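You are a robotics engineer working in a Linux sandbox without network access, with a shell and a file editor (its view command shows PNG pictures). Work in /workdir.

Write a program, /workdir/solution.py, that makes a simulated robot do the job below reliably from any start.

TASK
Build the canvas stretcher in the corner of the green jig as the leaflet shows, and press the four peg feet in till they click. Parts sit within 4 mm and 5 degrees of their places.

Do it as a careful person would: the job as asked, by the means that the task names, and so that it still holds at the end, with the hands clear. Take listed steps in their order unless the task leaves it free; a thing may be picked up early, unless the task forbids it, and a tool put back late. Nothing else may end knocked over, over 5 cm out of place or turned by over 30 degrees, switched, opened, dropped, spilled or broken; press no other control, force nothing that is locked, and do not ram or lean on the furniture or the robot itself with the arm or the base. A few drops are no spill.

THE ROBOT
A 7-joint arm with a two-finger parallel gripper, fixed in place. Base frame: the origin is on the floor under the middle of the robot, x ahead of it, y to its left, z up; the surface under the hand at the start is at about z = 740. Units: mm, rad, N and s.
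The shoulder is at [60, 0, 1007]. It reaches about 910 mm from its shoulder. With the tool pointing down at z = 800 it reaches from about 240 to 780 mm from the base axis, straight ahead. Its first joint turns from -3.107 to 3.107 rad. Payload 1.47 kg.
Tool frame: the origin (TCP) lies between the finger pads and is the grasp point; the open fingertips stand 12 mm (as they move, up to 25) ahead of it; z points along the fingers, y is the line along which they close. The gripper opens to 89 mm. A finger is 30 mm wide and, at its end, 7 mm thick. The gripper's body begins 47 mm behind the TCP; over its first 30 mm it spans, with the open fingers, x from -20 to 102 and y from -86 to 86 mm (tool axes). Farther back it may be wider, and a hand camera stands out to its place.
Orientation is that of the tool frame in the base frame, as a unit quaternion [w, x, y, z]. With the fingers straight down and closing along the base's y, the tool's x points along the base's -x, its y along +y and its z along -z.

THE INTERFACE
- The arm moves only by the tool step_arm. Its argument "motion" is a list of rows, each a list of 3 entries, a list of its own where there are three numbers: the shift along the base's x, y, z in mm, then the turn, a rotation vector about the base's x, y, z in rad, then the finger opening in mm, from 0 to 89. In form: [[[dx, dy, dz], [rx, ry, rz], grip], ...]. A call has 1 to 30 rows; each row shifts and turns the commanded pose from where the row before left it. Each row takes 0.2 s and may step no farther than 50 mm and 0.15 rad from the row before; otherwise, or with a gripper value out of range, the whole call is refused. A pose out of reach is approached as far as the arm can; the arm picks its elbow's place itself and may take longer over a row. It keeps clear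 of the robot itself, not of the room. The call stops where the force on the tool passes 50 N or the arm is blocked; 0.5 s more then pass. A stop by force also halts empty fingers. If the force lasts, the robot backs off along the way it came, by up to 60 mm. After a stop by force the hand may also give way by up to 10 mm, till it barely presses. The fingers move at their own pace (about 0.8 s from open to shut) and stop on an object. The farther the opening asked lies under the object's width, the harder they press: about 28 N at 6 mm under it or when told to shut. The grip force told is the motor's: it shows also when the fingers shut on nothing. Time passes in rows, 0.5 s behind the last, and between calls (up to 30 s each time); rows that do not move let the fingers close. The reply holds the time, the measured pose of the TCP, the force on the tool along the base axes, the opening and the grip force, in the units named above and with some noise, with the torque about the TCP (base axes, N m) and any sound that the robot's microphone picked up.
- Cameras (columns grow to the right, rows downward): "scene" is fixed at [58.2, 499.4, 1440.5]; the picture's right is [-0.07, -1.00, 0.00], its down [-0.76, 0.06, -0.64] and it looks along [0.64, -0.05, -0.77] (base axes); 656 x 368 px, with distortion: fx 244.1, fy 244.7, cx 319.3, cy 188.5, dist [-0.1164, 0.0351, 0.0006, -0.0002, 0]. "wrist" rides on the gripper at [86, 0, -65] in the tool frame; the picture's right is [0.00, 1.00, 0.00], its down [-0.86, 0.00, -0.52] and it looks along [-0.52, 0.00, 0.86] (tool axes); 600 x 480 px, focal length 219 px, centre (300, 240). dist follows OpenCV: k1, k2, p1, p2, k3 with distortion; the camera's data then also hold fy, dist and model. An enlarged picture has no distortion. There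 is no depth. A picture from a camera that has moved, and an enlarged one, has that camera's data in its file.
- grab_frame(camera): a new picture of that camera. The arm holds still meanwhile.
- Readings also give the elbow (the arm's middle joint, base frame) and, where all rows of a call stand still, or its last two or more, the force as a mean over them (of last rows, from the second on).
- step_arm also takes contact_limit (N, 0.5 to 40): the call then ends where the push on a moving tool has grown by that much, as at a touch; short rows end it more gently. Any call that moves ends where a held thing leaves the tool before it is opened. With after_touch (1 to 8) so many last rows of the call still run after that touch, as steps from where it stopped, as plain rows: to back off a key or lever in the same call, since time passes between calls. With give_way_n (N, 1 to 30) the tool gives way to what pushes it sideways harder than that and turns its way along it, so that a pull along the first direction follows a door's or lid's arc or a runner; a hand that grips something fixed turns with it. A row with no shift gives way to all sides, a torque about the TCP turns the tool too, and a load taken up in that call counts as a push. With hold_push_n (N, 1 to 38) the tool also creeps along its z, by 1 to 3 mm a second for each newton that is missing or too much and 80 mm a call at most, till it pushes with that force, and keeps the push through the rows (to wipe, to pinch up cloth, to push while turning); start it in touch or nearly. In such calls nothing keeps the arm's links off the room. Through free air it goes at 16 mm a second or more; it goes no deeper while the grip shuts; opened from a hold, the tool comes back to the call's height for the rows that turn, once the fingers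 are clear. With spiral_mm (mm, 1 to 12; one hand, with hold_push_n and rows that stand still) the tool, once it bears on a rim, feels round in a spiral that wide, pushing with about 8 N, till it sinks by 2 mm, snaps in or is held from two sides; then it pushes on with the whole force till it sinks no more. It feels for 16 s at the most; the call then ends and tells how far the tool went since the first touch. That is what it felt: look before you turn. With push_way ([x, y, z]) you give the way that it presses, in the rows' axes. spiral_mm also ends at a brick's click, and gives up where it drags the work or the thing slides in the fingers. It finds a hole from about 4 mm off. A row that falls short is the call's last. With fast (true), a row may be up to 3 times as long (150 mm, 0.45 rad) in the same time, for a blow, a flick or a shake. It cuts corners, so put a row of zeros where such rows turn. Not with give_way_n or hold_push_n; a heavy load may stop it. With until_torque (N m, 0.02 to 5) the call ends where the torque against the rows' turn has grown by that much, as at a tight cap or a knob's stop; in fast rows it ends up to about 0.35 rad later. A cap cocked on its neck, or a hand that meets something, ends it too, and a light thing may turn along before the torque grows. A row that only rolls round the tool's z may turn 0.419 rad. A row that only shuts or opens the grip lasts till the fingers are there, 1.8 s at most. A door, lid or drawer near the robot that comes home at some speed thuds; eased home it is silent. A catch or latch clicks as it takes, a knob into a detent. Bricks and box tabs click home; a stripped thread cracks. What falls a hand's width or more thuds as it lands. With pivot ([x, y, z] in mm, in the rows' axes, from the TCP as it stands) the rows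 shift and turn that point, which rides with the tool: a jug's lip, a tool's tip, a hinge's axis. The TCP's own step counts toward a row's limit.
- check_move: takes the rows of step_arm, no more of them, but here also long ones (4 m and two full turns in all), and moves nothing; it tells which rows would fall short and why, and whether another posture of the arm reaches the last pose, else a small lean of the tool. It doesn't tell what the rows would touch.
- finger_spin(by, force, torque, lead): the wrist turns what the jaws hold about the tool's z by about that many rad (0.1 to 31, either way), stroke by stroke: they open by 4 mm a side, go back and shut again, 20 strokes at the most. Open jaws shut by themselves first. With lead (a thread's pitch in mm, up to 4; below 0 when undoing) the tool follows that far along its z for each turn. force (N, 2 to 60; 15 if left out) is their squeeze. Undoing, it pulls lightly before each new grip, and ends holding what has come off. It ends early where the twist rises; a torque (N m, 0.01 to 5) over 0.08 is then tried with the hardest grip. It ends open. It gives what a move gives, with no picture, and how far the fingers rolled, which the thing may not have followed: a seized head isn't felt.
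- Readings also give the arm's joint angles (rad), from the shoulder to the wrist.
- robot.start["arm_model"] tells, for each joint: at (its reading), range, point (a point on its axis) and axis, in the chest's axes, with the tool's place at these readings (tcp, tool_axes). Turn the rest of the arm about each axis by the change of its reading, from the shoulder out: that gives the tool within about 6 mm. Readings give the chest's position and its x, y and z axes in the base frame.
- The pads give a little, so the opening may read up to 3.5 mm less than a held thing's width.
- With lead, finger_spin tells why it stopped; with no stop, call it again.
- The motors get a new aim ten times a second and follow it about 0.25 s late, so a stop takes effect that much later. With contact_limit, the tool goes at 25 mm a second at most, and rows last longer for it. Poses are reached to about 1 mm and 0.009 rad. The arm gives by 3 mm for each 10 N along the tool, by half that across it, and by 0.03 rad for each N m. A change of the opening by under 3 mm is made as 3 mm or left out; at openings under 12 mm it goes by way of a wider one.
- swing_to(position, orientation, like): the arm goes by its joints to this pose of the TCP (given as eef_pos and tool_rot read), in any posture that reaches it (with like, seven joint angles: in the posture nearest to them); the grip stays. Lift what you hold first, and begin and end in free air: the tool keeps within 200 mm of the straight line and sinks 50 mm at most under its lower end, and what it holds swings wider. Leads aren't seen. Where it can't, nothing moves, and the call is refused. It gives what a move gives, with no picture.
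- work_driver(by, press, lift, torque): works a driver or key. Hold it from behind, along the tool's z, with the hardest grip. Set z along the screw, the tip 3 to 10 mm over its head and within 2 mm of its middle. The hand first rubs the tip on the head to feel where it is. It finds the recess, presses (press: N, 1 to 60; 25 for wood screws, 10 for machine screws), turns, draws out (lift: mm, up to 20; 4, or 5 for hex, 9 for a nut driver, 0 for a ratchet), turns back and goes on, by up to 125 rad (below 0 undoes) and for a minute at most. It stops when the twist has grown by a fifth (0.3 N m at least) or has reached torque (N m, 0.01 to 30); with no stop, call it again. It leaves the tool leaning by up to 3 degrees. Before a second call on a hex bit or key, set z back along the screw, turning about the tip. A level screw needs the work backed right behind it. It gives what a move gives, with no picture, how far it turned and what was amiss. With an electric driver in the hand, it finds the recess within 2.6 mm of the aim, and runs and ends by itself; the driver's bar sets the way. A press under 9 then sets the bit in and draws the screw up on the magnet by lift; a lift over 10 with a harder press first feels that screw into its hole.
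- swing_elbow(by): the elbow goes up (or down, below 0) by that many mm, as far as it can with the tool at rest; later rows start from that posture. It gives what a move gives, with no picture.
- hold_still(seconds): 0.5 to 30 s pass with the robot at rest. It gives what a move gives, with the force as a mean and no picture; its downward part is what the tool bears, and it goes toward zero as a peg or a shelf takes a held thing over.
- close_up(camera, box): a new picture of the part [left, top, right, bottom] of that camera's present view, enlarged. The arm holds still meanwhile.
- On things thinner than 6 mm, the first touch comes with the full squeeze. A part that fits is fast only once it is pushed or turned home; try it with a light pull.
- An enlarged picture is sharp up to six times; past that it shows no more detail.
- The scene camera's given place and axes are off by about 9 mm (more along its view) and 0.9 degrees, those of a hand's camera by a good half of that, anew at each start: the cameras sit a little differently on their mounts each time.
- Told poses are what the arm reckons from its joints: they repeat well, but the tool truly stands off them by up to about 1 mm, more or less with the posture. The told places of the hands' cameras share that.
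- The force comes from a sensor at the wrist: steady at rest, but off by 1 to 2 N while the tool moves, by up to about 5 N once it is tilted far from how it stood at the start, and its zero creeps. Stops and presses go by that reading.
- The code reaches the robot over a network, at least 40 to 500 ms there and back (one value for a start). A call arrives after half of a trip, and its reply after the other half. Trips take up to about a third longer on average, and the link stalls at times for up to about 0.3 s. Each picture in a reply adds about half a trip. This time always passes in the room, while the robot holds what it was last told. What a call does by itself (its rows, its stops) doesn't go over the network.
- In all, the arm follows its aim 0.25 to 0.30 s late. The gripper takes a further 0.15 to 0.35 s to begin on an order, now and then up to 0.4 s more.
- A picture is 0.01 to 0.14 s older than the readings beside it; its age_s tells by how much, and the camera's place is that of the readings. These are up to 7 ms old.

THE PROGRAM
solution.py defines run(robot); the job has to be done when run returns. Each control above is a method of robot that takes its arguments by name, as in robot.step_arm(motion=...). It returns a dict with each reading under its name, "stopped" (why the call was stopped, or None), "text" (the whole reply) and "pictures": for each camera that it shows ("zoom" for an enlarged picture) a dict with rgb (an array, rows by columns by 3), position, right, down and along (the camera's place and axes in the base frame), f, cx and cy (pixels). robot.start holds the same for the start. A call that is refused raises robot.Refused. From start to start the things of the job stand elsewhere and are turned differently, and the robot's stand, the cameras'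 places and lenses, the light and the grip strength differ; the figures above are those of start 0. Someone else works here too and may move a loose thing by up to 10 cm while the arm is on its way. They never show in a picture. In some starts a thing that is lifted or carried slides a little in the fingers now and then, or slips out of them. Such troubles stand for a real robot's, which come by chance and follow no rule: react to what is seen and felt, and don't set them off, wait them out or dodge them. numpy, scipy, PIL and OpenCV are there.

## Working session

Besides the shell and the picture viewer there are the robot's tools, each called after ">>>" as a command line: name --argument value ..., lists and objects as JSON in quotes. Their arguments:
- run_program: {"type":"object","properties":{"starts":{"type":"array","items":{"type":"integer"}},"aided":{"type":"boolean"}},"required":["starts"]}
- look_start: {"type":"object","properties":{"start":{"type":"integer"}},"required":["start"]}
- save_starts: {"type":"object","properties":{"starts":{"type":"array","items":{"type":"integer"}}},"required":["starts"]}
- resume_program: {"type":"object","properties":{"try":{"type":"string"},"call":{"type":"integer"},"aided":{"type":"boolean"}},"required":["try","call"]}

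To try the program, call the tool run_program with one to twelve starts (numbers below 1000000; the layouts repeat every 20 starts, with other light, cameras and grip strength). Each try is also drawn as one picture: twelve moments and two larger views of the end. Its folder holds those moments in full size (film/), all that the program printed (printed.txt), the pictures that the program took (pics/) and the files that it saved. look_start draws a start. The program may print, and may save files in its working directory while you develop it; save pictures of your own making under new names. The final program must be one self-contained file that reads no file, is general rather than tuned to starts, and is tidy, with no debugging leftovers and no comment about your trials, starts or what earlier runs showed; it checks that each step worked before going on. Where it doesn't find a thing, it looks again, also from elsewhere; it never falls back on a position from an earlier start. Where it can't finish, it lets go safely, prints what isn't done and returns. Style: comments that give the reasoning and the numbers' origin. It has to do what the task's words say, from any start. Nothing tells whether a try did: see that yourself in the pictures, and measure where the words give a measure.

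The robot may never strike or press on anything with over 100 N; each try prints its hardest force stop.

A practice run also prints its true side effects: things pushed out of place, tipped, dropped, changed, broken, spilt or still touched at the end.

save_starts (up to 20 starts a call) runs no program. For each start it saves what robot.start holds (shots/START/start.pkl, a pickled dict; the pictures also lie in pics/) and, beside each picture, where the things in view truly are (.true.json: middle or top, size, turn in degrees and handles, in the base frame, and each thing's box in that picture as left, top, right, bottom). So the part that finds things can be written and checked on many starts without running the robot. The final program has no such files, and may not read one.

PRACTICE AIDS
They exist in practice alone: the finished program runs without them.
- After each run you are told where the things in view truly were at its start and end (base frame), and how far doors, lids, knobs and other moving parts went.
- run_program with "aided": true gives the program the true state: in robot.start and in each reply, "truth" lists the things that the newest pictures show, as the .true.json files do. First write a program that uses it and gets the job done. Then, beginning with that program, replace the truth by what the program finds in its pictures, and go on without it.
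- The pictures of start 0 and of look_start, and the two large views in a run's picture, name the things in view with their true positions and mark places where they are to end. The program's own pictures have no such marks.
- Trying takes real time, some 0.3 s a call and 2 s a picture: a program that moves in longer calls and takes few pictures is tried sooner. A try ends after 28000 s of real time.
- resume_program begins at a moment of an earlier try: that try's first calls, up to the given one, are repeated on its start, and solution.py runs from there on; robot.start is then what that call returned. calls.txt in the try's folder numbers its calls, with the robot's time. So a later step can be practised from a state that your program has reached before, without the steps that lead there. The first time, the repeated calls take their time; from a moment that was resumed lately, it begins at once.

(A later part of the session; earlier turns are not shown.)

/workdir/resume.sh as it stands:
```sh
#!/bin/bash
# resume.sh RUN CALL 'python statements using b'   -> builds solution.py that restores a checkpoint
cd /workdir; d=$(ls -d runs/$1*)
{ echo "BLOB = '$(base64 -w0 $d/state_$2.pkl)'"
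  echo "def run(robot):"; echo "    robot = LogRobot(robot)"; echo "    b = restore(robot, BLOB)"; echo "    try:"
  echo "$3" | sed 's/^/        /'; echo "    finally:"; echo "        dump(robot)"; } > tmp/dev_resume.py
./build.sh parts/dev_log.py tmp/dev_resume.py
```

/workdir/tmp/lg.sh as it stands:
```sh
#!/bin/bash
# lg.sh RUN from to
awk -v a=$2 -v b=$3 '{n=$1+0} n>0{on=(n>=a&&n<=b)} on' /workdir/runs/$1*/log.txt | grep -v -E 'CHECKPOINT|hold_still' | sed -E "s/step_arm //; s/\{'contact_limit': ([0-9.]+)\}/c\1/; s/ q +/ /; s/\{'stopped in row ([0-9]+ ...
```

```bash
cd /workdir && cat parts/7_job.py
```

```text
# ---------------------------------------------------------------------------------------------
# The job
# ---------------------------------------------------------------------------------------------

# The first long bar's place on the jig, 1 mm off the short fence so that nothing rubs on that.
# Its y points out of its mortise, and its x to the left.
CORNER = level([JIG_FENCES[1][1] + LONG.half + 1.0, JIG_FENCES[0][2] - LONG.width / 2, THICK / 2], np.pi)
HALF_DEPTH = LONG.width / 2 + SHORT.half_body       # from a long bar's middle line to the frame's
PEG_HEIGHT = PEG_SEAT - PEG_HEAD                    # of a peg that is home, over the frame
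RUB = 4.0                   # N: on a peg that seeks its hole; its friction is then too little to drag the frame
HARDEST_PRESS = 45.0        # N: the most that a push fit takes, and under the 50 N at which the arm stops


class Member:
    """One of the frame's bars. Its place is in the first bar's frame.

    Its berth is where it is set down, from its place along the jig's axes: 10 mm short of its joints.
    """

    def __init__(self, name, kind, place, berth):
        self.name, self.kind, self.place, self.berth = name, kind, place, np.array([*berth, 0])
        self.begin(None)

    def begin(self, bar):
        self.bar, self.home, self.slides = bar, False, 0
        self.grips = []                 # the grip that it was last slid with
        self.bias = Pose([0, 0, 0])     # where the arm feels the bar, from where the camera sees it


class Foot:
    """One of the frame's corners, at one end of a long bar, and the peg in it."""

    def __init__(self, name, member, end):
        self.name, self.member, self.end = name, member, end
        self.peg, self.home, self.presses = None, False, 0

    @property
    def hole(self):
        return self.member.bar.pose([self.end * LONG.hole, 0, THICK / 2])


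class Job(Handler):
    """The leaflet's steps."""

    def __init__(self, robot):
        super().__init__(robot)
        self.members = [Member("first long bar", LONG, Pose([0, 0, 0]), (5, -22)),
                        Member("left short bar", SHORT, level([LONG.hole, HALF_DEPTH, 0], np.pi / 2), (5, -44)),
                        Member("right short bar", SHORT, level([-LONG.hole, HALF_DEPTH, 0], np.pi / 2), (0, -44)),
                        Member("cross brace", BRACE, level([0, HALF_DEPTH, 0], np.pi / 2), (0, -22)),
                        Member("second long bar", LONG, level([0, 2 * HALF_DEPTH, 0], np.pi), (0, -44))]
        # The far pegs go in first, so that the hand need not reach over the near ones.
        first, second = self.members[0], self.members[-1]
        self.feet = [Foot("far left peg", first, 1), Foot("far right peg", first, -1),
                     Foot("near left peg", second, -1), Foot("near right peg", second, 1)]
        self.ready = False

    def work(self, mishaps=20):
        """Does the job. After a mishap it frees the hand, looks at everything anew and goes on."""
        for left in range(mishaps, -1, -1):
            try:
                self.free_hand()
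                if not self.ready:
                    self.set_up()
                    self.ready = True
                self.survey()
                self.check_frame()
                self.note_planted()
                for _ in range(60):     # the job takes some 25 steps
                    if not self.next_step():
                        break
                return
            except (Trouble, self.robot.Refused) as trouble:
                if not left:
                    raise
                print(f"Looking again: {trouble}.")

    def undone(self):
        return [step.name for step in self.members + self.feet if not step.home]

    def next_step(self):
        """Does the first thing that is not yet as the leaflet shows. Returns False if nothing is left to do."""
        member = next((member for member in self.members if not member.home), None)
        foot = next((foot for foot in self.feet if not foot.home and foot.presses < 3), None)
        if member:
            if self.clear_jig(but=None if member.bar else member.kind.name):
                return True
            self.slide(member) if member.bar else self.bring(member)
        elif foot:
            self.press(foot) if foot.peg else self.plant(foot)
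        return bool(member or foot)

    def clear_jig(self, but):
        """Takes a part that has strayed on to the jig back to a board. Returns True if it has moved one."""
        for part in self.loose:
            if part.name != but and gap(part.boxes(), boxes(self.jig, [(-132, 140, -130, 122, 0, 60)])) < 0:
                self.inspect(part)
                if self.put_aside(part, on_jig=False):
                    return True
        return False

    def fetch(self, name, grips_for, goals, sink=0.0):
        """Carries a loose part to over one of the goals, and returns that goal.

        A part that lies awkwardly is only laid down better, and None is returned.
        """
        def plan_for(part):
            return not stands(part) and self.choose_grip(part, grips_for(part), goals, sink=sink)

        def serves(part, place):
            before, part.pose = part.pose, place
            plan, part.pose = plan_for(part), before
            return plan

        parts = sorted((part for part in self.loose if part.name == name), key=lambda part: length(part.pose.p - self.jig.p))
        for part in parts:
            self.inspect(part)
            plan = plan_for(part)
            if plan:
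                grip, posture, goal = plan
                self.pick_up(part, grip, posture)
                self.carry(goal)
                return goal
            if self.put_aside(part, on_jig=True, serves=None if stands(part) else partial(serves, part)):
                return None
        raise Trouble(f"there is no way to take a {name}" if parts else f"no {name} is to be seen")

    # ----- the frame

    def place_of(self, member):
        first = self.members[0]
        return self.jig @ CORNER if member is first else first.bar.pose @ member.place

    def check_frame(self):
        """Measures the work, and marks which bars are home."""
        lost = self.measure_work()
        if lost:
            # A bar that is gone has to be fetched anew. A closed frame cannot have lost one.
            for member in self.members[self.built.index(lost[0]):] * (not any(foot.peg for foot in self.feet)):
                if member.bar:
                    self.built.remove(member.bar)
                    member.begin(None)
            raise Trouble(f"the {lost[0].name} is not to be seen on the jig")
        for member in (member for member in self.members if member.bar):
            ends = np.outer((-1, 1), X) * (member.kind.hole or member.kind.half)
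            right, far, _ = ((member.bar.pose(ends) - self.place_of(member)(ends)) @ self.jig.R).T
            # The second long bar shuts the joints of the bars between, and hides their ends.
            shut_in = member.kind is not LONG and self.members[-1].bar
            miss = max(np.abs(right).max(), 0 if shut_in else -far.min())
            # A pin finds its way through holes up to 1.6 mm apart. What is home is not moved for a trifle.
            trifle = 2.0 if member is self.members[0] else 1.5
            member.home = miss < (trifle if member.home else 0.9) + 0.2 * max(member.slides - 4, 0)

    def bring(self, member):
        """Fetches a bar and sets it down in its berth."""
        berth, about = self.place_of(member).moved(self.jig.R @ member.berth), level([0, 0, 0], np.pi)
        goal = self.fetch(member.kind.name, bar_grips, [berth] if member.kind is LONG else [berth, berth @ about])
        if goal:
            bar = self.held[0]
            self.measure_held_bar()
            self.set_down(goal)
            bar.pose = level([*bar.pose.p[:2], berth.p[2]], bearing(bar.pose.x if goal is berth else -bar.pose.x))
            self.loose.remove(bar)
            self.built.append(bar)
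            member.begin(bar)
            self.check_frame()

    def slide(self, member):
        """Takes a bar on the jig by its upper part, lines it up with its place and slides it home."""
        arm, bar, place, inward = self.arm, member.bar, self.place_of(member), self.jig.y
        if member.slides > 11:
            raise Trouble(f"the {member.name} will not go home")
        grips = [grip for grip in bar_grips(bar, depths=(7.5,)) if grip.opening == grip.width + 24]
        plan = self.choose_grip(bar, grips + member.grips, [place], carried=False)
        member.slides += 1
        if not plan:
            raise NoWay(f"there is no room to take hold of the {member.name}")
        grip, posture, _ = plan
        member.grips = [Grip(grip.hold, grip.width, grip.opening, cost=-1)]     # the bias holds for this grip
        # A bar with tenons is first only set straight, clear of the fence, to learn the bias.
        rehearsal = member.kind is not LONG and member.slides == 1
        if rehearsal:
            place = place.moved(2 * self.jig.x + ((bar.pose.p - place.p) @ inward) * inward)
        start, end = (pose @ member.bias @ grip.hold for pose in (bar.pose, place))
        lined_up = end.moved(((start.p - end.p) @ inward) * inward)
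        # Shutting the fingers draws the bar to their middle, by up to 6 mm, more finely than the arm could nudge it.
        taken = lined_up.moved(((start.p - lined_up.p) @ bar.pose.x) * bar.pose.x)
        taken = start.towards(taken, 6 / max(length(taken.p - start.p) + 40 * length(turn_between(start.R, taken.R)), 6))
        arm.grip(grip.opening)
        self.travel(taken.moved(HOVER * Z), arm.solve(taken.moved(HOVER * Z), posture))
        self.lower_round(bar, taken.moved(-5 * inward))
        arm.arrive(taken, inward, 2.5)
        self.close_on(bar, grip.width)
        # The bar just skims the plate: the arm's error of half a millimetre downward would feel like a touch.
        height = arm.pose.p[2] + 0.6
        self._slide_held(lined_up.at_height(height), end.at_height(height), push=not rehearsal)
        felt = arm.pose @ grip.hold.inverse()
        bar.pose = level([*felt.p[:2], place.p[2]], bearing(felt.x)) @ member.bias.inverse()
        arm.grip(grip.opening)
        arm.shift(HOVER * Z, step=15)
        self.check_frame()
        turn = wrap(bearing(felt.x) - bearing(bar.pose.x))
        member.bias = level([0, np.clip(bar.pose.local(felt.p)[1], -3, 3), 0], np.clip(turn, -0.02, 0.02))

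    def _slide_held(self, lined_up, end, push):
        """Slides along the jig till the end is reached or, with a push, felt. A touch on the way ends it."""
        arm, inward = self.arm, self.jig.y
        way = (end.p - lined_up.p) @ inward
        off = length((lined_up.p - arm.aim.p)[:2]) + 100 * length(turn_between(arm.aim.R, lined_up.R))
        if off > 0.8 and arm.move(lined_up, step=1.5, touch=TOUCH):
            return
        if way > 12:
            if arm.move(lined_up.moved(3 * inward), step=1, touch=TOUCH):
                return
            arm.true_up(inward, Z)
            if arm.move(lined_up.moved(7 * inward), step=1, touch=TOUCH):
                return
        if way > 5 and arm.move(end.moved(-3.5 * inward), step=1.8, touch=TOUCH):
            return
        if push:
            arm.move(end.moved(2.5 * inward), step=0.4, touch=TOUCH)

    # ----- the pegs

    def plant(self, foot):
        """Fetches a peg and stands it in a corner's hole."""
        pin_down = [self.jig.R @ rot(angle * DEG * Z) @ rot(np.pi / 2 * Y) for angle in range(0, 360, 30)]
        goals = [Pose(foot.hole + (PEG_POINT + 1) * Z, R) for R in pin_down]
        if not self.fetch(Peg.name, lambda _: planting_grips(), goals, sink=9.0):
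            return
        peg = self.held[0]
        if not any(self._feel_in(self._aim_peg(foot.hole)) for _ in range(3)):
            raise Trouble(f"the {foot.name} does not find its hole")
        self.let_go()       # it sinks on by itself, till its catch bears
        self._seat(peg, foot)

    def note_planted(self):
        """A peg that a survey has found upright over a corner's hole stands in it."""
        for foot, part in itertools.product(self.feet, list(self.loose)):
            if (foot.member.bar and not foot.peg and part.name == Peg.name and abs(part.pose.x[2]) > 0.8
                    and length(part.pose.p - foot.hole - (PEG_SEAT + 2) * Z) < 6):
                self._seat(part, foot)

    def _seat(self, peg, foot):
        self.loose.remove(peg)
        self.built.append(peg)
        foot.peg, peg.pose = peg, along_axis(foot.hole + (PEG_SEAT + 2) * Z, -Z)

    def _feel_in(self, at_rim):
        """Lowers the held peg till the pads meet the frame, 5 to 9 mm on. Returns False if its pin stays outside.

        The pin's round end slides in from about 1.2 mm off. From farther it is rubbed round till it does.
        """
        arm = self.arm
        room = corners(boxes(at_rim, fingertip_spans(arm.width)))[:, 2].min() - (self.jig.p[2] + THICK)
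        if room < 4:
            raise Trouble("the peg has slid too far back between the pads")
        well_in = at_rim.p[2] - min(room - 1.8, 6.0)
        if arm.move(at_rim.moved(11 * Z), step=4, touch=TOUCH + 1):
            return False
        arm.arrive(at_rim.moved(4 * Z), -Z)
        unloaded, steps = arm.force[2], 0
        arm.move(at_rim.moved(-9 * Z), step=0.7, touch=TOUCH - 0.5)
        for _ in range(40):
            if arm.pose.p[2] < well_in:
                return True
            push = arm.force[2] - unloaded
            steps += push > RUB - 1     # the spiral waits while the pin sinks
            # Its steps and its turns lie 1.3 mm apart. Once the pin is in, the hand goes where it leads.
            aim = at_rim.moved(0.73 * np.sqrt(steps) * rot(3.54 * np.sqrt(steps) * Z) @ X)
            if arm.pose.p[2] < at_rim.p[2] - 3.5 and push < RUB - 1:
                aim = Pose(arm.pose.p, at_rim.R)
            arm.move(aim.at_height(arm.aim.p[2] - np.clip(0.5 * (RUB - push), -1, 1.5)))
        return False

    def _aim_peg(self, hole):
        """The tool's pose that puts the held peg upright with its point on a hole, from a picture of both."""
        arm, peg = self.arm, self.held[0]
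        for _ in range(3):
            # From this height the hole shows between the fingers, under the peg.
            arm.shift((hole[2] + 62 - (arm.aim @ self.held[1]).p[2]) * Z, step=15)
            peg.pose = arm.pose @ self.held[1]
            shot = self.shoot(np.vstack([corners(peg.boxes()), hole + 12 * np.array([X, -X, Y, -Y])]))
            mark, fitted = fit_held_peg(shot, peg)
            # Slid farther, it is half hidden by the pads and cannot be measured. It may hang by its head, 22 mm lower.
            if mark < 0.8 or length(fitted.pose.p - peg.pose.p) > 11 or fitted.pose.x @ peg.pose.x < np.cos(15 * DEG):
                self.held = peg, self.held[1] @ Pose(22 * X)
                raise Trouble("the peg has slid in the fingers")
            inside_hand = arm.pose.inverse() @ fitted.pose
            self.held = peg, inside_hand
            share, seen = fit_hole(shot, hole, fitted.boxes())
            R = rot(np.cross(fitted.pose.x, -Z)) @ arm.pose.R
            at_rim = Pose((seen if share > 0.6 else hole) - R @ inside_hand([PEG_POINT, 0, 0]), R)
            over = at_rim.moved((62 - PEG_POINT) * Z)
            if share > 0.6 and length(over.p - arm.pose.p) < 6 and length(turn_between(arm.pose.R, R)) < 5 * DEG:
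                return at_rim
            arm.move(over, step=4, touch=TOUCH + 1)
        raise Trouble("the hole is not to be seen under the peg")

    def press(self, foot):
        """Presses a peg home with the shut fingertips, a few newtons at a time, till it clicks."""
        arm, hole = self.arm, foot.hole
        arm.grip(0)
        overs = [Pose(hole + (PEG_HEIGHT + 25 + tip(0)) * Z, aimed(heading * DEG)) for heading in range(0, 360, 30)]
        over = min(overs, key=lambda pose: arm.strain(self.posture_for(pose)) + self.crowding(pose.moved(-25 * Z), 0, foot.peg)
                   + 0.1 * length(turn_between(arm.aim.R, pose.R)))
        self.travel(over)
        if not arm.shift(-30 * Z, step=1, touch=TOUCH - 0.5):
            self.built.remove(foot.peg)
            foot.peg = None
            raise Trouble(f"the {foot.name} does not stand in its hole")
        foot.presses += 1
        unloaded, touched = arm.force, arm.aim
        for _ in range(45):
            push = arm.force - unloaded
            if foot.home or push[2] > HARDEST_PRESS or arm.pose.p[2] < over.p[2] - 30:
                break
            # The arm bends outward under the load; giving way to the side keeps the push straight.
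            arm.shift(np.r_[np.clip(0.25 * push[:2], -1.5, 1.5), -2.0 if push[2] < HARDEST_PRESS - 9 else -1.0])
            foot.home = any(sound in str(arm.reply.get("heard")) for sound in ("snap", "click"))
        # The load is taken off the way it came, or the fingertips would drag the frame along.
        arm.follow(arm.line(touched, 3) + arm.line(over, 15, touched))
        arm.grip(OPEN)
        if not foot.home:       # the holes under it may be out of line: the bars are judged strictly again
            for member in self.members[1:]:
                member.home = False
        self.check_frame()


def run(robot):
    job = Job(robot)
    try:
        job.work()
    except (Trouble, robot.Refused) as trouble:
        print(f"Giving up: {trouble}.")
        with suppress(Trouble, robot.Refused):
            job.free_hand()
    print("Not done: " + ", ".join(job.undone()) + "." if job.undone() else "The stretcher is built and its four pegs have clicked in.")
```

```bash
cd /workdir && cat parts/6_hand.py
```

```text
# ---------------------------------------------------------------------------------------------
# Picking up, carrying and setting down
# ---------------------------------------------------------------------------------------------

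HOVER = 45.0        # the open fingers wait this far over their grip, well over all that lies about
TOUCH = 3.0         # N: over the 2 N that the sensor is off in motion, under the 7 N that slide the jig


class Grip:
    """A way to take a part: the tool's pose in the part's frame, and the openings on and off it."""

    def __init__(self, hold, width, opening, cost):
        self.hold, self.width, self.opening, self.cost = hold, width, opening, cost


def bar_grips(bar, depths=(14.5, 9.5)):
    """Grips across a bar, best at its middle, upright, deep, and with the fingers well open."""
    upright = Pose([0, 0, 0], rot(-bar.on_edge * np.pi / 2 * X))
    width, height = (THICK, bar.kind.width) if bar.on_edge else (bar.kind.width, THICK)
    last = int((bar.kind.half_body - 17) // 16)
    for heading, place, lean, depth, room in itertools.product(
            (0, np.pi), 16 * np.arange(-last, last + 1), np.array([0, 12, -12, 24, -24]) * DEG, depths, (24, 16, 9)):
        R = aimed(heading, lean)
        # The depth is that of the pads' lowest corner.
        tips = np.array([place, 0, height / 2 - depth + PAD_HALF_WIDTH * abs(np.sin(lean))])
        cost = abs(place) / 60 + 2.5 * abs(lean) + (14.5 - depth) / 8 + (24 - room) / 20
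        yield Grip(upright @ Pose(tips - tip(width) * R[:, 2], R), width, width + room, cost)


def peg_grip(R, spot, on_pad, width, room, cost):
    """A grip on a lying peg that puts a spot of its axis on the pads: so far off their middle, and from their tips."""
    return Grip(Pose(spot * X - R @ [on_pad[0], 0, tip(width) - on_pad[1]], R), width, width + room, cost + (22 - room) / 20)


def planting_grips():
    """Grips across a lying peg that leave its pin free, and the camera on top once the pin points down.

    The fingers lean so that the hand then clears the frame. The pads' lowest corner skims the table,
    and so they bear on both the head and the flange.
    """
    grips = []
    for (rank, lean), room in itertools.product(enumerate((22, 26, 18, 31)), (22, 14, 8)):
        R = aimed(0, lean * DEG)
        over_tips = (PEG_RADIUS - 1.5 - PAD_HALF_WIDTH * np.sin(lean * DEG)) * Z @ R
        grips.append(peg_grip(R, 3, (over_tips[0], -over_tips[2]), 2 * PEG_RADIUS, room, rank / 4))
    return grips


def shifting_grips(peg):
    """Any grips that get a peg out of an awkward place, such as against the rack or over a board's edge."""
    across = 2 * PEG_RADIUS
    if peg.on_head:
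        return [Grip(Pose([tip(across) - 4, 0, 0], rot(angle * DEG * X) @ rot(-np.pi / 2 * Y)), across, across + 22, 0)
                for angle in range(0, 360, 45)]
    # Heading, spot, width, how far aside the pads may stand, and cost: across the middle, the head
    # or the flange; end to end; and aslant, from the head's rim to the flange's on the other side.
    ways = [(0, 0, across, 0, 0.0), (0, -11, across, 11.5, 0.6), (0, 11, across, 11.5, 0.6),
            (90, (PEG_HEAD + PEG_POINT) / 2, PEG_POINT - PEG_HEAD, 11.5, 0.9), (45, 1, 34, 8, 1.5), (-45, 1, 34, 8, 1.5)]
    # However the peg slopes, the fingers close along a level line.
    return [peg_grip(peg.slope.T @ aimed((heading + about) * DEG, lean * DEG), spot, (aside, depth), width, room,
                     cost + abs(lean) / 30 + abs(aside) / 15 + (7.5 - depth) / 4)
            for (heading, spot, width, most, cost), about, lean, aside, depth, room in itertools.product(
                ways, (0, 180), (0, 15, -15, 30, -30, -45, -60), (0, 8, -8, 11.5, -11.5), (7.5, 5.5, 3.8), (22, 10))
            if abs(aside) <= most]


def turning_path(start, end, other_way):
    """Poses 20 mm or 0.1 rad apart that turn about the vertical the short way round, or the other way."""
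    turn = wrap(heading_of(end) - heading_of(start))
    rest = turn_between(start.R, rot(-turn * Z) @ end.R)
    turn -= other_way * 2 * np.pi * np.sign(turn)
    count = int(np.ceil(max(length(end.p - start.p) / 20, np.hypot(turn, length(rest)) / 0.1, 1)))
    return [Pose(start.p + share * (end.p - start.p), rot(share * turn * Z) @ rot(share * rest) @ start.R)
            for share in np.arange(1, count + 1) / count]


class Handler(Bench):
    """Moves parts about the bench."""

    def __init__(self, robot):
        super().__init__(robot)
        self.failed = []        # the tool's poses in grips that did not work

    def crowding(self, pose, opening, part, sink=0.0):
        """How tight it is for the hand at a pose: 0 with room to spare, infinite where it would hit.

        All but the fingertips are taken to sink by so much more.
        """
        hand = hand_boxes(pose, opening)
        hand[4:, 0] -= sink * Z
        room = gap(hand, self.things(but=part), 10)
        if room < 1.2 or gap(hand[:4], self.floors(), 5) < 0.8 or gap(hand[4:], self.floors(), 5) < 4:
            return np.inf
        # A cloth gives way and is known only roughly, so it may be brushed if nothing else will do.
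        return max(7 - room, 0) / 3 + max(5 - gap(hand, self.cloths, 5), 0) / 6

    def choose_grip(self, part, grips, goals, carried=True, sink=0.0):
        """The easiest grip with room for the hand where the part lies and at a goal, and a way between.

        Returns the grip, the posture for it and the goal, or None.
        """
        options = []
        for grip in grips:
            pose = part.pose @ grip.hold
            cost = grip.cost + self.crowding(pose, grip.opening, part)
            cost += sum(length(pose.p - other.p) < 5 and length(pose.R - other.R) < 0.1 for other in self.failed)
            options += [(cost, grip, goal) for goal in goals if np.isfinite(cost)]
        obstacles, postures, best = joined([self.floors(), self.things(but=part)]), {}, (np.inf, None)

        def posture_at(pose):
            key = tuple(np.r_[pose.p / 12, 20 * pose.R.ravel()].round())     # poses this close share a posture
            if key not in postures:
                postures[key] = self.posture_for(pose, obstacles)
            return postures[key]

        for cost, grip, goal in sorted(options, key=lambda option: option[0]):
            if cost > best[0] - 0.25:
                break
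            start, end = part.pose @ grip.hold, goal @ grip.hold
            cost += self.arm.strain(posture_at(start))
            if cost < best[0]:
                cost += self.crowding(end, grip.width + 12, part, sink)
            if cost < best[0]:
                cost += self.arm.strain(posture_at(end))
            if cost < best[0] - 0.05 and (not carried or any(self.carry_paths(part, grip.hold, grip.width, start, posture_at(start), goal))):
                best = cost, (grip, posture_at(start), goal)
        return best[1]

    def carry_paths(self, part, hold, width, start, posture, goal, margin=1.0):
        """Clear paths from a grip to over a goal, the lowest first, so that a part that slips has not far to fall."""
        obstacles, inside_hand = joined([self.floors(), self.things(but=part)]), hold.inverse()
        middle = self.jig([0, -40, 0])
        for height in self.jig.p[2] + np.array([26, 39, 57, 80, 115]):
            if height < max(goal.p[2] + 12, (start @ inside_hand).p[2] - 1):
                continue
            # The path is that of the part, with the tool's orientation.
            first, last = Pose((start @ inside_hand).p, start.R).at_height(height), Pose(goal.p, goal.R @ hold.R).at_height(height)
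            by_middle = [Pose(middle, R).at_height(height) for R in (last.R, first.R)]
            for other_way, stops in itertools.product((False, True), ([], by_middle[:1], by_middle[1:])):
                legs = zip([first] + stops, stops + [last])
                path = [first] + [pose for a, b in legs for pose in turning_path(a, b, other_way and a.R is not b.R and not np.allclose(a.R, b.R))]
                path = [pose.moved(-pose.R @ inside_hand.p) for pose in path]
                loads = (joined([hand_boxes(pose, width), part.boxes(pose @ inside_hand)]) for pose in path[1:])
                if any(gap(load, obstacles, 8) < 7 * margin or gap(load, self.cloths, 1) < -12 for load in loads):
                    continue
                path = self.arm.line(path[0], 12, start) + path[1:]
                postures = self.arm.track(path, posture, 0.2 * margin - 0.05)
                if postures and all(gap(self.arm.link_boxes(angles), obstacles, 16) > 12 * margin for angles in postures[::3]):
                    yield path

    def pick_up(self, part, grip, posture):
        """Grips a loose part, after a last look from just over it."""
        arm = self.arm
        self.failed.append(part.pose @ grip.hold)
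        arm.grip(grip.opening)
        hover = (part.pose @ grip.hold).moved(HOVER * part.up)
        self.travel(hover, arm.solve(hover, posture))
        shot, before = self.shoot(corners(part.boxes())), part.pose
        if isinstance(part, Bar):
            mark, fitted = fit_bar([shot], part, self.things(but=part), LEVEL_WAYS, (5, 2.5, 1.2))
        else:
            mark, fitted = fit_peg_at_height(shot, part)
        if mark < 0.55 or length(fitted.pose.p - before.p) > 7:
            raise Trouble(f"the {part.name} is not where it was")
        part.pose = before.moved(fitted.pose.p - before.p) if stands(part) else fitted.pose
        pose = part.pose @ grip.hold
        if isinstance(part, Bar) or stands(part):
            self.lower_round(part, pose)
        else:       # the fingertips go right down to get well round the peg; nearly shut first, or they drag its board
            self.lower_round(part, pose.moved(4 * Z))
            arm.grip(min(grip.opening, grip.width + 8))
            arm.shift(-7 * Z, step=0.6, touch=TOUCH - 0.5)
        self.close_on(part, grip.width)
        # Shutting draws the part to the middle between the pads.
        seen, planned = (arm.pose.inverse() @ part.pose).p, grip.hold.inverse()
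        self.held = part, Pose([seen[0], planned.p[1], seen[2]], planned.R)
        self.loose.remove(part)
        self.failed.pop()

    def lower_round(self, part, pose):
        """Lowers the open fingers round a part, feeling for anything in their way."""
        arm = self.arm
        arm.arrive(pose.moved(28 * part.up), -part.up)
        if arm.move(pose, step=3, touch=TOUCH + 1):
            if (arm.pose.p - pose.p) @ part.up > 3:
                raise Trouble(f"the fingers met something beside the {part.name}")
            arm.shift(1.5 * part.up)     # it was the table

    def close_on(self, part, width):
        # The pads give, so the opening may read up to 3.5 mm less than the width.
        least = 2 * PEG_RADIUS if isinstance(part, Peg) else width      # a peg taken aslant may turn straight
        if not least - 5.5 < self.arm.grip(0) < width + 2.5:
            self.arm.grip(min(max(width, self.arm.width) + 10, OPEN))
            raise Trouble(f"the fingers did not close on the {part.name}")

    def carry(self, goal):
        """Carries the held part to over a goal."""
        arm, (part, inside_hand) = self.arm, self.held
        width = arm.width
        # The grip is never quite as planned, so a path that was just clear may need some of its margins.
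        paths = (path for margin in (1.0, 0.4)
                 for path in self.carry_paths(part, inside_hand.inverse(), width, arm.aim, arm.angles, goal, margin))
        path = next(filter(arm.can_follow, paths), None)
        if path is None:
            raise NoWay(f"no way to carry the {part.name}")
        arm.follow(path)
        if arm.width < width - 6:
            raise Trouble(f"the {part.name} has slipped out")

    def measure_held_bar(self):
        """Sees how the held bar lies in the fingers now: it may have slid."""
        bar = self.held[0]
        bar.pose = self.arm.pose @ self.held[1]
        mark, fitted = fit_held_bar(self.shoot(corners(bar.boxes())), bar)
        if mark > 0.65:
            self.held = bar, self.arm.pose.inverse() @ fitted.pose

    def set_down(self, goal):
        """Lowers the held part on to what is under a goal, by feel, and lets go of it."""
        arm, (part, inside_hand) = self.arm, self.held
        pose = goal @ inside_hand.inverse()
        arm.move(pose.at_height(max(arm.aim.p[2], pose.p[2] + 8)), step=15)
        if not arm.move(pose.moved(4 * Z), step=4, touch=TOUCH + 1):
            arm.shift(-10 * Z, step=0.8, touch=TOUCH)
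        if arm.pose.p[2] - pose.p[2] > 8:
            arm.shift(15 * Z)
            raise NoWay(f"something is in the {part.name}'s way")
        self.let_go()

    def let_go(self):
        """Opens the fingers by 7 mm a side and lifts them clear."""
        arm, (part, inside_hand) = self.arm, self.held
        part.pose, self.held = arm.pose @ inside_hand, None
        self.loose.append(part)
        arm.grip(min(arm.width + 14, OPEN))
        if abs(arm.pose.y[2]) > 0.4:    # the part leans on the lower pad, which would stand it up again
            arm.shift(-22 * arm.pose.z, step=2)
        arm.shift(HOVER * Z, step=15)

    def lay_bys(self, part, on_jig):
        """Places with room for a part on the boards, and perhaps on the jig: the roomy and near ones.

        A part that stands is tilted there beyond its balance (28 degrees for a bar), to sink on to its side.
        """
        if isinstance(part, Bar):
            tilts = [rot(angle * DEG * X) for angle in ((48, 132) if part.on_edge else (0,))]
        else:
            tilts = [rot(-35 * DEG * Y) if part.on_head else part.slope if abs(part.pose.x[2]) < 0.5 else np.eye(3)]
        rests = [Pose(-corners(part.boxes(Pose([0, 0, 0], R)))[:, 2].min() * Z, R) for R in tilts]
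        things, options = joined([self.things(but=part), self.cloths]), []
        for slab in joined([self.boards] + [boxes(self.jig, [JIG_PLATE])] * on_jig):
            top = Pose(slab[0] + slab[4, 2] * Z, slab[1:4].T)
            for x, y, quarter, rest in itertools.product(range(-120, 121, 15), range(-120, 121, 15), range(4), rests):
                pose = top @ level([x, y, 0], quarter * np.pi / 2) @ rest
                margin = (slab[4] - np.abs(top.local(corners(part.boxes(pose)))))[:, :2].min()
                # A peg may roll, so it is kept farther from the slab's edge than a bar.
                room = min(margin + (25 if isinstance(part, Bar) else -20), gap(part.boxes(pose), things, 28) if margin > -20 else 0)
                if room > 9:
                    options.append((length(pose.p - part.pose.p) / 40 - room, pose))
        places = []
        for _, pose in sorted(options, key=lambda option: option[0]):
            if all(length(pose.p - other.p) > 50 or length(pose.R - other.R) > 0.1 for other in places):
                places.append(pose)
        return places[:24]

    def put_aside(self, part, on_jig, serves=None):
        """Lays a loose part down in a free place that serves. Returns False if there is no way to."""
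        grips = list(bar_grips(part)) if isinstance(part, Bar) else shifting_grips(part)
        # Where it lies now does not serve, and a place much like it would be a near thing at best.
        places = [place for place in self.lay_bys(part, on_jig)
                  if serves is None or length(place.p - part.pose.p) > 40 or place.x @ part.pose.x < 0.8]
        while plan := self.choose_grip(part, grips, places):
            grip, posture, place = plan
            if serves is None or serves(part.at_rest(place)):
                stood = stands(part)
                self.pick_up(part, grip, posture)
                self.carry(place)
                self.set_down(place)
                part.pose = part.at_rest(place)
                if stood:
                    self.survey()
                return True
            places.remove(place)
        return False

    def free_hand(self):
        """After a mishap: lets go of what the fingers hold, without dropping it, and lifts them clear."""
        arm = self.arm
        arm.follow([arm.aim])       # gives fingers that have lost their part the time to shut
        if self.held and arm.width > 8:
            self._lay_held_down()
        self.held = None
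        if arm.opening == 0 and arm.width > 8:
            arm.grip(min(arm.width + 10, OPEN))
        if arm.aim.p[2] < self.table + 100:
            arm.shift(HOVER * Z, step=15)
        arm.grip(OPEN)

    def _lay_held_down(self):
        arm, (part, inside_hand) = self.arm, self.held
        part.pose, hold = arm.pose @ inside_hand, inside_hand.inverse()
        for place in self.lay_bys(part, on_jig=True):
            # The pads may reach a little lower than a peg that has slid between them.
            if np.isfinite(self.crowding(place.moved(4 * Z) @ hold, arm.width + 12, part)):
                with suppress(NoWay):
                    self.carry(place)
                    return self.set_down(place)
        # With no way to a free place, it is lowered on to whatever is under it.
        arm.shift(-(arm.aim.p[2] - self.table) * Z, step=3, touch=TOUCH)
        return self.let_go()


def stands(part):
    return part.on_edge if isinstance(part, Bar) else part.on_head
```

```bash
cd /workdir && tmp/lg.sh 030_start38 514 542 170; cat parts/dev_log.py | cut -c1-200 | head -80
```

```text
514 n6 d[-181.1 -41.8 131.5] w0.71 g89 -> [352.4, 355.3, 985.7] F [-0.4, 0.6, -0.1] w 88.8 [0.808,-0.171,0.070,2.222,0.019,0.913,-0.010] 
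515 close_up 'box': [142, 20, 471, 283]}
## check_frame *-0.6,-0.6,-0.3,-0.5 | *0.1,0.4,0.0,0.0 | *0.5,0.8,-0.2,-0.2 | *-0.2,0.9,0.1,0.1 | *0.7,0.7,0.2,0.5 jig [385.6 398.7] -45.03 
## press True 
## plant near left peg
518 n10 d[ 249.7 -232.1 -151.3] g89 -> [602.0, 124.3, 835.5] F [-0.6, 0.6, 0.0] w 88.8 [0.426,0.379,-0.244,1.998,0.332,0.665,-0.925] 
519 close_up 'box': [326, 126, 470, 240]}
521 n4 d[ 76.3 -117.4 0. ] g89 -> [679.3, 6.7, 835.0] F [-0.6, 0.3, 0.0] w 88.8 [0.176,0.585,-0.246,1.669,0.375,0.827,-1.148] 
522 close_up 'box': [110, 47, 275, 178]}
## inspect peg f[408.4, 17.8, -10.9]/78 
## pick_up peg f[408.4, 17.8, -10.9]/78 w19/27 cost 0.7 hold [-6. 0. 21.] lean 23
523 n1 d[0. 0. 0.] g27 -> [679.3, 5.9, 834.2] F [-0.6, 0.7, 0.0] w 26.4 [0.176,0.586,-0.246,1.670,0.377,0.824,-1.150] 
524 n1 d[ 0. 0. 15.2] g27 -> [678.2, 6.5, 849.5] F [-0.3, 0.6, -0.2] w 26.4 [0.180,0.560,-0.250,1.665,0.363,0.855,-1.138] 
525 swing_to -> [680.9, 118.8, 849.5] F [-0.7, 0.5, -0.1] w 26.4 [0.199,0.471,-0.031,1.894,0.408,0.431,2.395] 
526 n1 d[ 0.1 -0.3 -34.7] g27 -> [680.8, 118.6, 814.5] F [-0.9, 0.7, -0.6] w 26.4 [0.173,0.539,0.003,1.895,0.452,0.368,2.337] 
527 close_up 'box': [247, 193, 347, 273]}
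528 n4 d[ 0.6 0.4 -10. ] g27 -> [681.7, 118.6, 805.4] F [-0.6, 0.1, -0.1] w 26.4 [0.171,0.562,0.009,1.890,0.457,0.351,2.330] 
529 n4 d[-0. 0.3 -3. ] w0.01 g27 -> [681.5, 119.5, 802.2] F [-0.8, 0.3, 0.0] w 26.4 [0.176,0.569,0.005,1.890,0.461,0.342,2.339] 
530 n10 d[ 0. 0. -28.] g27 c4.0 -> [681.8, 119.1, 774.2] F [-0.8, 0.1, 0.0] w 26.4 [0.159,0.630,0.033,1.883,0.487,0.288,2.302] 
531 n12 d[ 0. 0. -7.1] g27 c2.5 -> [681.8, 118.7, 769.1] F [-0.8, 0.5, 0.6] w 26.4 [0.155,0.642,0.037,1.880,0.492,0.279,2.295] r12 TOUCH
532 n1 d[0. 0. 0.] g0 -> [681.8, 119.3, 769.2] F [-0.8, 0.1, 0.2] w 18.8 [0.155,0.642,0.037,1.880,0.492,0.279,2.297] 
## carry 
534 n30 d[-385.3 295.8 57.4] w2.03 g0 -> [296.7, 415.2, 825.9] F [-1.0, -0.1, -0.2] w 18.8 [1.328,0.773,0.065,1.520,-0.674,1.691,2.608] 
535 n3 d[-51.4 33.2 -3.5] w0.26 g0 -> [245.3, 447.8, 822.9] F [-1.1, 0.0, 0.4] w 17.6 [1.499,0.887,0.072,1.431,-0.791,1.810,2.601] 
536 n2 d[ 0. 0. 23.] g0 -> [244.5, 447.8, 845.7] F [-1.5, 0.1, 0.1] w 17.2 [1.480,0.848,0.105,1.435,-0.812,1.854,2.583] 
537 close_up 'box': [244, 268, 350, 352]}
538 n3 d[ 1.7 -0.6 -38.9] w0.32 g0 -> [246.6, 447.7, 807.6] F [-0.8, -0.2, -0.2] w 0.0 [1.333,0.691,0.171,1.658,-0.721,1.506,2.620] r3 stopped in row 3: the held thing le
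## TROUBLE in _aim_peg stopped in row 3: the held thing left the tool; the commanded pose is now the measured one
539 n1 d[0. 0. 0.] g0 -> [246.5, 447.7, 807.5] F [-0.8, 0.0, 0.0] w 0.0 [1.333,0.691,0.171,1.656,-0.719,1.506,2.618] {'heard': 'thud'} 
540 n3 d[ 0. 0. 45.] g0 -> [246.6, 447.7, 852.5] F [-0.8, 0.1, 0.1] w 0.0 [1.333,0.611,0.176,1.653,-0.703,1.573,2.567] {'heard': 'thud, thud, thud, thud'} 
541 n1 d[0. 0. 0.] g89 -> [246.7, 447.9, 852.4] F [-0.7, 0.2, 0.4] w 88.8 [1.335,0.613,0.176,1.651,-0.703,1.574,2.567] 


# ---- development only
import os, pickle, time as _time
_LOG = [None]
class LogRobot:
    def __init__(s, robot):
        _LOG[0] = s
        s._r = robot; s.start = robot.start; s.Refused = robot.Refused; s.n = 0; s.shots = []; s.f = open('log.txt', 'w')
    def note(s, *a):
        print(*a, file=s.f, flush=True)
    def __getattr__(s, name):
        fn = getattr(s._r, name)
        def call(**k):
            try:
                r = fn(**k)
            except s.Refused as e:
                s.note('REFUSED', name, e); raise
            s.n += 1
            if name == 'step_arm':
                m = k['motion']; d = np.sum([x[0] for x in m], 0); w = np.sum([x[1] for x in m], 0)
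                arg = 'n%d d%s w%.2f g%.0f %s' % (len(m), np.round(d, 1), np.linalg.norm(w), m[-1][2], {a: b for a, b in k.items() if a != 'motion'} or '')
            else:
                arg = '' if name in ('check_move', 'swing_to') else k
            if name == 'check_move':
                if 'would fall short' in r: s.note(s.n, name, r['text'][:160])
            elif name in ('grab_frame', 'close_up'):
                s.note(s.n, name, arg)
            else:
                extra = {a: b for a, b in r.items() if a not in ('text', 'time', 'eef_pos', 'tool_rot', 'wrist_force', 'wrist_torque', 'width', 'grip_force', 'joint angles', 'elbow', 'chest position',
                s.note(s.n, '%.0fs' % r['time'], name, arg, '->', r['eef_pos'], 'F', r['wrist_force'], 'w', r['width'], 'q', '[%s]' % ','.join('%.3f' % v for v in r['joint angles']), extra or '', ('TO
            return r
        return call
_shot0 = Bench._shot
def _shot(self, picture):
    s = _shot0(self, picture)
    self.robot.shots.append(dict(n=self.robot.n, pic={k: v for k, v in picture.items() if k != 'rgb'}, hand=s.hand, mount=self.mount.copy(), tool=(self.arm.pose.p, self.arm.pose.R), width=self.arm.wid
                                 jig=None if self.jig is None else (self.jig.p, self.jig.R), png=cv2.imencode('.png', picture['rgb'])[1].tobytes()))
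    return s
Bench._shot = _shot
def dump(robot):
    pickle.dump(robot.shots, open('shots.pkl', 'wb'))
import io as _io
class _P(pickle.Pickler):
    def persistent_id(s, o):
        if isinstance(o, BarKind): return ('kind', o.name)
        if isinstance(o, type) and globals().get(o.__name__) is o and o is not Rotation and o is not partial: return ('class', o.__name__)
        if isinstance(o, Edges):
            for k in (LONG, SHORT, BRACE):
                for a in ('flat', 'on_edge'):
                    if getattr(k, a) is o: return ('edges', k.name, a)
class _U(pickle.Unpickler):
    def persistent_load(s, t):
        K = {k.name: k for k in (LONG, SHORT, BRACE)}
        return K[t[1]] if t[0] == 'kind' else globals()[t[1]] if t[0] == 'class' else getattr(K[t[1]], t[2])
def checkpoint(self, what=''):
    self.robot.hold_still(seconds=0.5)
    st = {k: v for k, v in self.__dict__.items() if k not in ('robot', 'arm')}
    st['_aim'], st['_opening'], st['_n'] = self.arm.aim, self.arm.opening, self.robot.n
    st['_model'] = {k: self.robot.start[k] for k in ('arm_model', 'chest position')}
    with open('state_%d.pkl' % self.robot.n, 'wb') as f: _P(f).dump(st)
    self.robot.note('## CHECKPOINT', self.robot.n, what)
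def restore(robot, blob):
    import base64
    st = _U(_io.BytesIO(base64.b64decode(blob))).load()
    robot.start = {**st.pop('_model'), **robot.start}
    b = Job(robot); b.arm.aim, b.arm.opening, robot.n = st.pop('_aim'), st.pop('_opening'), st.pop('_n')
    b.__dict__.update(st)
    return b
def _where(b, p):
    return '%s%s/%d%s' % (p.name[:5], b.jig.local(p.pose.p).round(1).tolist(), round(wrap(bearing(p.pose.x) - bearing(b.jig.x)) / DEG), ' STANDS' if stands(p) else '')
def _hook(cls, name, after=None, before=None):
    f = getattr(cls, name)
    def g(self, *a, **k):
        if before: self.robot.note('##', name, before(self, *a, **k))
        t = _time.process_time()
        try: r = f(self, *a, **k)
        except Trouble as e:
            if not getattr(e, 'noted', 0): e.noted = 1; self.robot.note('## TROUBLE in', name, e)
            raise
```

```bash
cd /workdir && ./resume.sh 030_start38 516 'b.ready = True
b.arm.opening = 0
b.arm.aim = b.arm.pose
peg = min((p for p in b.loose if p.name == Peg.name), key=lambda p: length(b.jig.local(p.pose.p) - [408.4, 17.8, -10.9]))
b.loose.remove(peg)
g = planting_grips()[2]
b.held = peg, g.hold.inverse()
robot.n = 536
foot = b.feet[2]
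try:
    print(b._feel_in(b._aim_peg(foot.hole)))
except Trouble as e:
    print(e); b.work()
print(b.undone())' && cat parts/2_arm.py
```

```text
# ---------------------------------------------------------------------------------------------
# The hand and the arm
# ---------------------------------------------------------------------------------------------

OPEN = 89.0
PAD_HALF_WIDTH, PAD_THICKNESS = 15.0, 7.0
# The wrist camera in the tool frame (columns: right, down, along) and its picture, as specified.
CAMERA = Pose([86, 0, -65], np.array([[0, 1, 0], [-0.856, 0, -0.517], [-0.517, 0, 0.856]]).T)
PICTURE_SIZE, FOCAL_LENGTH = np.array([600, 480]), 219.0
# The hand's outline in the tool frame, measured in side views of it: the body in two steps,
# the box on its back, then the camera's stalk and the camera.
HAND_BODY = [(-23, 29, -52, 52, -90, -47), (-38, 38, -52, 52, -185, -90), (-58, -30, -18, 18, -121, -82)]
HAND_CAMERA = [(30, 90, -7, 7, -128, -85), (73, 111, -15, 15, -102, -66)]


def tip(opening):
    """How far the fingertips stand ahead of the TCP: they swing on links. Measured by touch."""
    return float(np.interp(opening, [0, 22, 34, 44, 60, 89], [24.6, 25.4, 25.0, 24.0, 21.3, 12.5]))


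def fingertip_spans(opening):
    """The two pads and the narrower plates behind them, which end 10 mm short of the tips."""
    half, end = opening / 2, tip(opening)
    return [span for side in (-1, 1) for span in (
        (-PAD_HALF_WIDTH, PAD_HALF_WIDTH, side * half, side * (half + PAD_THICKNESS), end - 40, end),
        (-10, 10, side * half, side * (half + 13.5), end - 48, end - 10))]


def link_spans(opening):
    """The links that carry the fingers; they bulge outward towards the body."""
    half, end = opening / 2, tip(opening)
    return [span for side in (-1, 1) for span in (
        (-15, 15, side * min(half, 14), side * (half + 32), end - 75, end - 43),
        (-9, 9, side * 30, side * min(half + 53, 88), end - 100, end - 56))]


def hand_boxes(pose, opening):
    return boxes(pose, fingertip_spans(opening) + link_spans(opening) + HAND_BODY + HAND_CAMERA)


def aimed(heading, lean=0.0):
    """A tool orientation: the camera looks along the heading, and the fingers lean that way."""
    return rot(heading * Z) @ rot(-lean * Y) @ np.diag([-1.0, 1.0, -1.0])


def heading_of(pose):
    return bearing(np.cross(pose.y, Z))


class Arm:
    """The robot's controls, with a model of its joints to choose postures by."""

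    def __init__(self, robot):
        self.robot = robot
        model, chest = robot.start["arm_model"], np.array(robot.start["chest position"])
        self.model_angles, self.ranges = np.array(model["at"]), np.array(model["range"])
        self.points, self.axes = np.array(model["point"]) + chest, unit(np.array(model["axis"]))
        self.model_tool = Pose(np.array(model["tcp"]) + chest, np.array(model["tool_axes"]).T)
        self.shoulder = self.points[0]
        self.reply = robot.start
        # Rows add to the commanded pose, which is not told, so it is kept track of here.
        self.aim, self.opening = self.pose, OPEN

    @property
    def pose(self):
        w, x, y, z = self.reply["tool_rot"]
        return Pose(self.reply["eef_pos"], Rotation.from_quat([x, y, z, w]).as_matrix())

    @property
    def angles(self):
        return np.array(self.reply["joint angles"])

    @property
    def width(self):
        return self.reply["width"]

    @property
    def force(self):
        return np.array(self.reply["wrist_force"])

    def outward(self, point):
        """The level direction from the shoulder to a point."""
        return unit((point - self.shoulder) * [1, 1, 0])

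    def forward(self, angles):
        """The tool's pose, and a point and the axis of each joint, at these joint angles."""
        R, shift = np.eye(3), np.zeros(3)
        points, axes = np.empty((7, 3)), np.empty((7, 3))
        for i, turn in enumerate(angles - self.model_angles):
            points[i], axes[i] = R @ self.points[i] + shift, R @ self.axes[i]
            R = R @ rot(turn * self.axes[i])
            shift = points[i] - R @ self.points[i]
        return Pose(shift, R) @ self.model_tool, points, axes

    def solve(self, goal, seed):
        """Joint angles for a pose by damped Newton steps. Joint 3, the elbow's swing, stays put."""
        angles, free = np.array(seed, float), [0, 1, 3, 4, 5, 6]
        for _ in range(40):
            tool, points, axes = self.forward(angles)
            # 300 mm, about a link's length, count as much as a radian.
            error = np.r_[(goal.p - tool.p) / 300, turn_between(tool.R, goal.R)]
            if np.abs(error).max() < 2e-3:
                return wrap(angles)
            jacobian = np.vstack([np.cross(axes, tool.p - points).T / 300, axes.T])[:, free]
            step = jacobian.T @ np.linalg.solve(jacobian @ jacobian.T + 2e-3 * np.eye(6), error)
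            angles[free] += step * min(1.0, 0.5 / np.abs(step).max())
        return None

    def spare(self, angles):
        """How far each joint is from its stops; below 0 where there is no posture.

        By the arm model the elbow is straight at 0.4 rad of joint 4, and the wrist at 0 of joint 6.
        These count as stops: there is no telling which way the arm would come out of them.
        """
        if angles is None:
            return np.full(7, -1.0)
        spare = np.minimum(angles - self.ranges[:, 0], self.ranges[:, 1] - angles)
        spare[[3, 5]] = np.minimum(spare[[3, 5]], [angles[3] - 0.4, abs(angles[5])])
        return spare

    def strain(self, angles):
        """How awkward a posture is; infinite where it leaves no room for the small moves."""
        spare = self.spare(angles)
        if spare.min() < 0.15:
            return np.inf
        ease = np.array([0.6, 0.6, 0.6, 0.6, 0.6, 0.45, 0.6])
        return float(2 * np.maximum(ease - spare, 0).sum() + abs(angles[2]) + 0.15 * abs(angles[4]) + 0.3 * (angles[5] < 0))

    def postures(self, goal):
        """The postures that reach a pose, the easiest first; the elbow swings out only where that may be easier."""
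        azimuth, found = bearing(self.outward(goal.p)), []
        for swing, (roll, bend) in itertools.product((0.0, -0.7, 0.7), ((0, 1.0), (-1.5, 1.2), (1.5, 1.2), (0, -0.8))):
            if all(self.strain(angles) > abs(swing) + 0.2 for angles in found) or not swing:
                angles = self.solve(goal, [azimuth, 0.3, swing, 1.8, roll, bend, 0.0])
                if np.isfinite(self.strain(angles)) and all(length(angles - other) > 0.1 for other in found):
                    found.append(angles)
        return sorted(found, key=self.strain)

    def track(self, path, angles, least):
        """The postures along a path, or None where a joint would have to jump or come nearer than that to a stop."""
        postures = []
        for pose in path:
            before, angles = angles, self.solve(pose, angles)
            if self.spare(angles).min() < least or np.abs(angles - before).max() > 0.6:
                return None
            postures.append(angles)
        return postures

    def link_boxes(self, angles):
        """The wrist and the forearm as boxes: their housings are about 90 mm thick."""
        tool, points, _ = self.forward(angles)
        chain = [tool([0, 0, -185]), tool([0, 0, -250]), points[5], points[3]]
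        return joined(boxes(along_axis(a, b - a), [(-back, length(b - a) + 40, -45, 45, -45, 45)])
                      for a, b, back in zip(chain, chain[1:], (0, 40, 40)))

    def _rows(self, path, opening):
        return [[(b.p - a.p).tolist(), turn_between(a.R, b.R).tolist(), float(opening)]
                for a, b in zip([self.aim] + path, path)]

    def line(self, goal, step=40.0, start=None):
        """Poses along the straight way to a goal, within a row's limits of 50 mm and 0.15 rad."""
        start = start or self.aim
        count = int(np.ceil(max(length(goal.p - start.p) / step, length(turn_between(start.R, goal.R)) / 0.13, 1)))
        return [start.towards(goal, (i + 1) / count) for i in range(count)]

    def can_follow(self, path):
        """Asks the robot whether it could follow a path; it takes 30 rows, but long ones."""
        keep = np.unique(np.linspace(0, len(path) - 1, 30).round().astype(int))
        reply = self.robot.check_move(motion=self._rows([path[i] for i in keep], self.opening))
        return "would fall short" not in reply

    def follow(self, path, touch=None):
        """Follows a path. Returns True if it ended early at a touch of that many newtons."""
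        limit = {} if touch is None else {"contact_limit": float(touch)}
        for first in range(0, len(path), 30):
            part, start = path[first:first + 30], self.aim
            self.reply = self.robot.step_arm(motion=self._rows(part, self.opening), **limit)
            stopped = self.reply["stopped"] or self.reply.get("out of reach, approached as far as the arm can")
            if not stopped:
                self.aim = part[-1]
            elif "as much as was asked" in stopped:
                # The commanded pose is then on the rows' line, level with where the tool got to.
                way = part[-1].p - start.p
                self.aim = start.towards(part[-1], (self.pose.p - start.p) @ way / max(way @ way, 1e-9))
                return True
            else:
                self.aim = self.pose
                raise Trouble(stopped)
        return False

    def move(self, goal, step=40.0, touch=None):
        return self.follow(self.line(goal, step), touch)

    def shift(self, by, step=40.0, touch=None):
        return self.move(self.aim.moved(by), step, touch)

    def true_up(self, *ways):
        """Takes up the tool's error, except along these ways, so that the next move makes it good.

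        The arm answers only once its aim is 1 mm off, so an error cannot be nudged out on the spot.
        """
        self.aim = self.pose.moved(sum(((self.aim.p - self.pose.p) @ way) * way for way in ways))

    def arrive(self, goal, way, run=3.0):
        """Comes to a goal along a way, true across it to about 0.3 mm."""
        far, near = goal.moved(-2 * run * way), goal.moved(-run * way)
        self.follow(self.line(far, 15) + self.line(near, 1, far))
        self.true_up(way)
        self.move(goal, step=1)

    def swing(self, goal, posture, splits=2):
        """Goes by the joints. A swing that the robot refuses is tried again in halves."""
        x, y, z, w = Rotation.from_matrix(goal.R).as_quat().tolist()
        try:
            self.reply = self.robot.swing_to(position=goal.p.tolist(), orientation=[w, x, y, z], like=posture.tolist())
        except self.robot.Refused as refusal:
            if not splits:
                raise NoWay(str(refusal)) from None
            halfway = (self.angles + posture) / 2
            self.swing(self.forward(halfway)[0], halfway, splits - 1)
            self.swing(goal, posture, splits - 1)
            return
        self.aim = self.pose
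        if self.reply["stopped"]:
            raise Trouble(self.reply["stopped"])

    def grip(self, opening):
        """Opens or shuts the fingers and returns the width that they come to."""
        if abs(opening - self.opening) > 0.5:
            self.opening = opening
            self.follow([self.aim])
        return self.width
```

>>> resume_program --try "030_start38" --call 536

```text
start 38: the program ran to its end; ended at 1309 s after 125 calls; force stops 0; side effects: none; picture: runs/031_start38/film.png
truly, at the start (base frame, mm): long bar middle [135.0, 650.0, 755.0], turned -135.0 degrees; long bar middle [228.0, 562.0, 755.0], turned -135.0 degrees; cross brace middle [166.0, 590.0, 755.0], turned -135.0 degrees; short bar middle [547.0, 244.0, 755.0], turned -135.0 degrees; short bar middle [588.0, 192.0, 755.0], turned -135.0 degrees; peg foot middle [486.0, 92.0, 749.0], turned -35.0 degrees; peg foot middle [652.0, 57.0, 749.0], turned 27.0 degrees; peg foot middle [685.0, 320.0, 749.0], turned 28.0 degrees; peg foot middle [691.0, 126.0, 749.0], turned -58.0 degrees; corner jig middle [385.0, 400.0, 754.0], turned -45.0 degrees; stretcher leaflet middle [549.0, 660.0, 873.0], turned -40.0 degrees; short bar board middle [590.0, 194.0, 749.0], turned -45.0 degrees
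truly, at the end (base frame, mm): long bar middle [336.0, 357.0, 769.0], turned 135.0 degrees; long bar middle [456.0, 477.0, 769.0], turned -45.0 degrees; cross brace middle [396.0, 417.0, 769.0], turned 45.0 degrees; short bar middle [318.0, 494.0, 769.0], turned -135.0 degrees; short bar middle [475.0, 339.0, 769.0], turned -135.0 degrees; peg foot middle [534.0, 399.0, 785.0], turned 123.0 degrees; peg foot middle [414.0, 279.0, 785.0], turned -46.0 degrees; peg foot middle [378.0, 555.0, 785.0], turned 180.0 degrees; peg foot middle [258.0, 434.0, 785.0], turned -63.0 degrees; corner jig middle [385.0, 400.0, 754.0], turned -45.0 degrees; short bar board middle [595.0, 196.0, 749.0], turned -44.0 degrees; long bar board middle [180.0, 605.0, 743.0], turned -45.0 degrees; stretcher leaflet middle [549.0, 660.0, 873.0], turned -40.0 degrees
truly, parts that move: brown carton back bottom flap turns from 90 (shut) to 0 (open) degrees: 0 at the start, 0 to 0 on the way, 0 at the end; brown carton front bottom flap turns from 90 (shut) to 0 (open) degrees: 0 at the start, 0 to 0 on the way, 0 at the end; brown carton left bottom flap turns from 90 (shut) to 0 (open) degrees: 0 at the start, 0 to 0 on the way, 0 at the end
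the peg has slid in the fingers
[]
```

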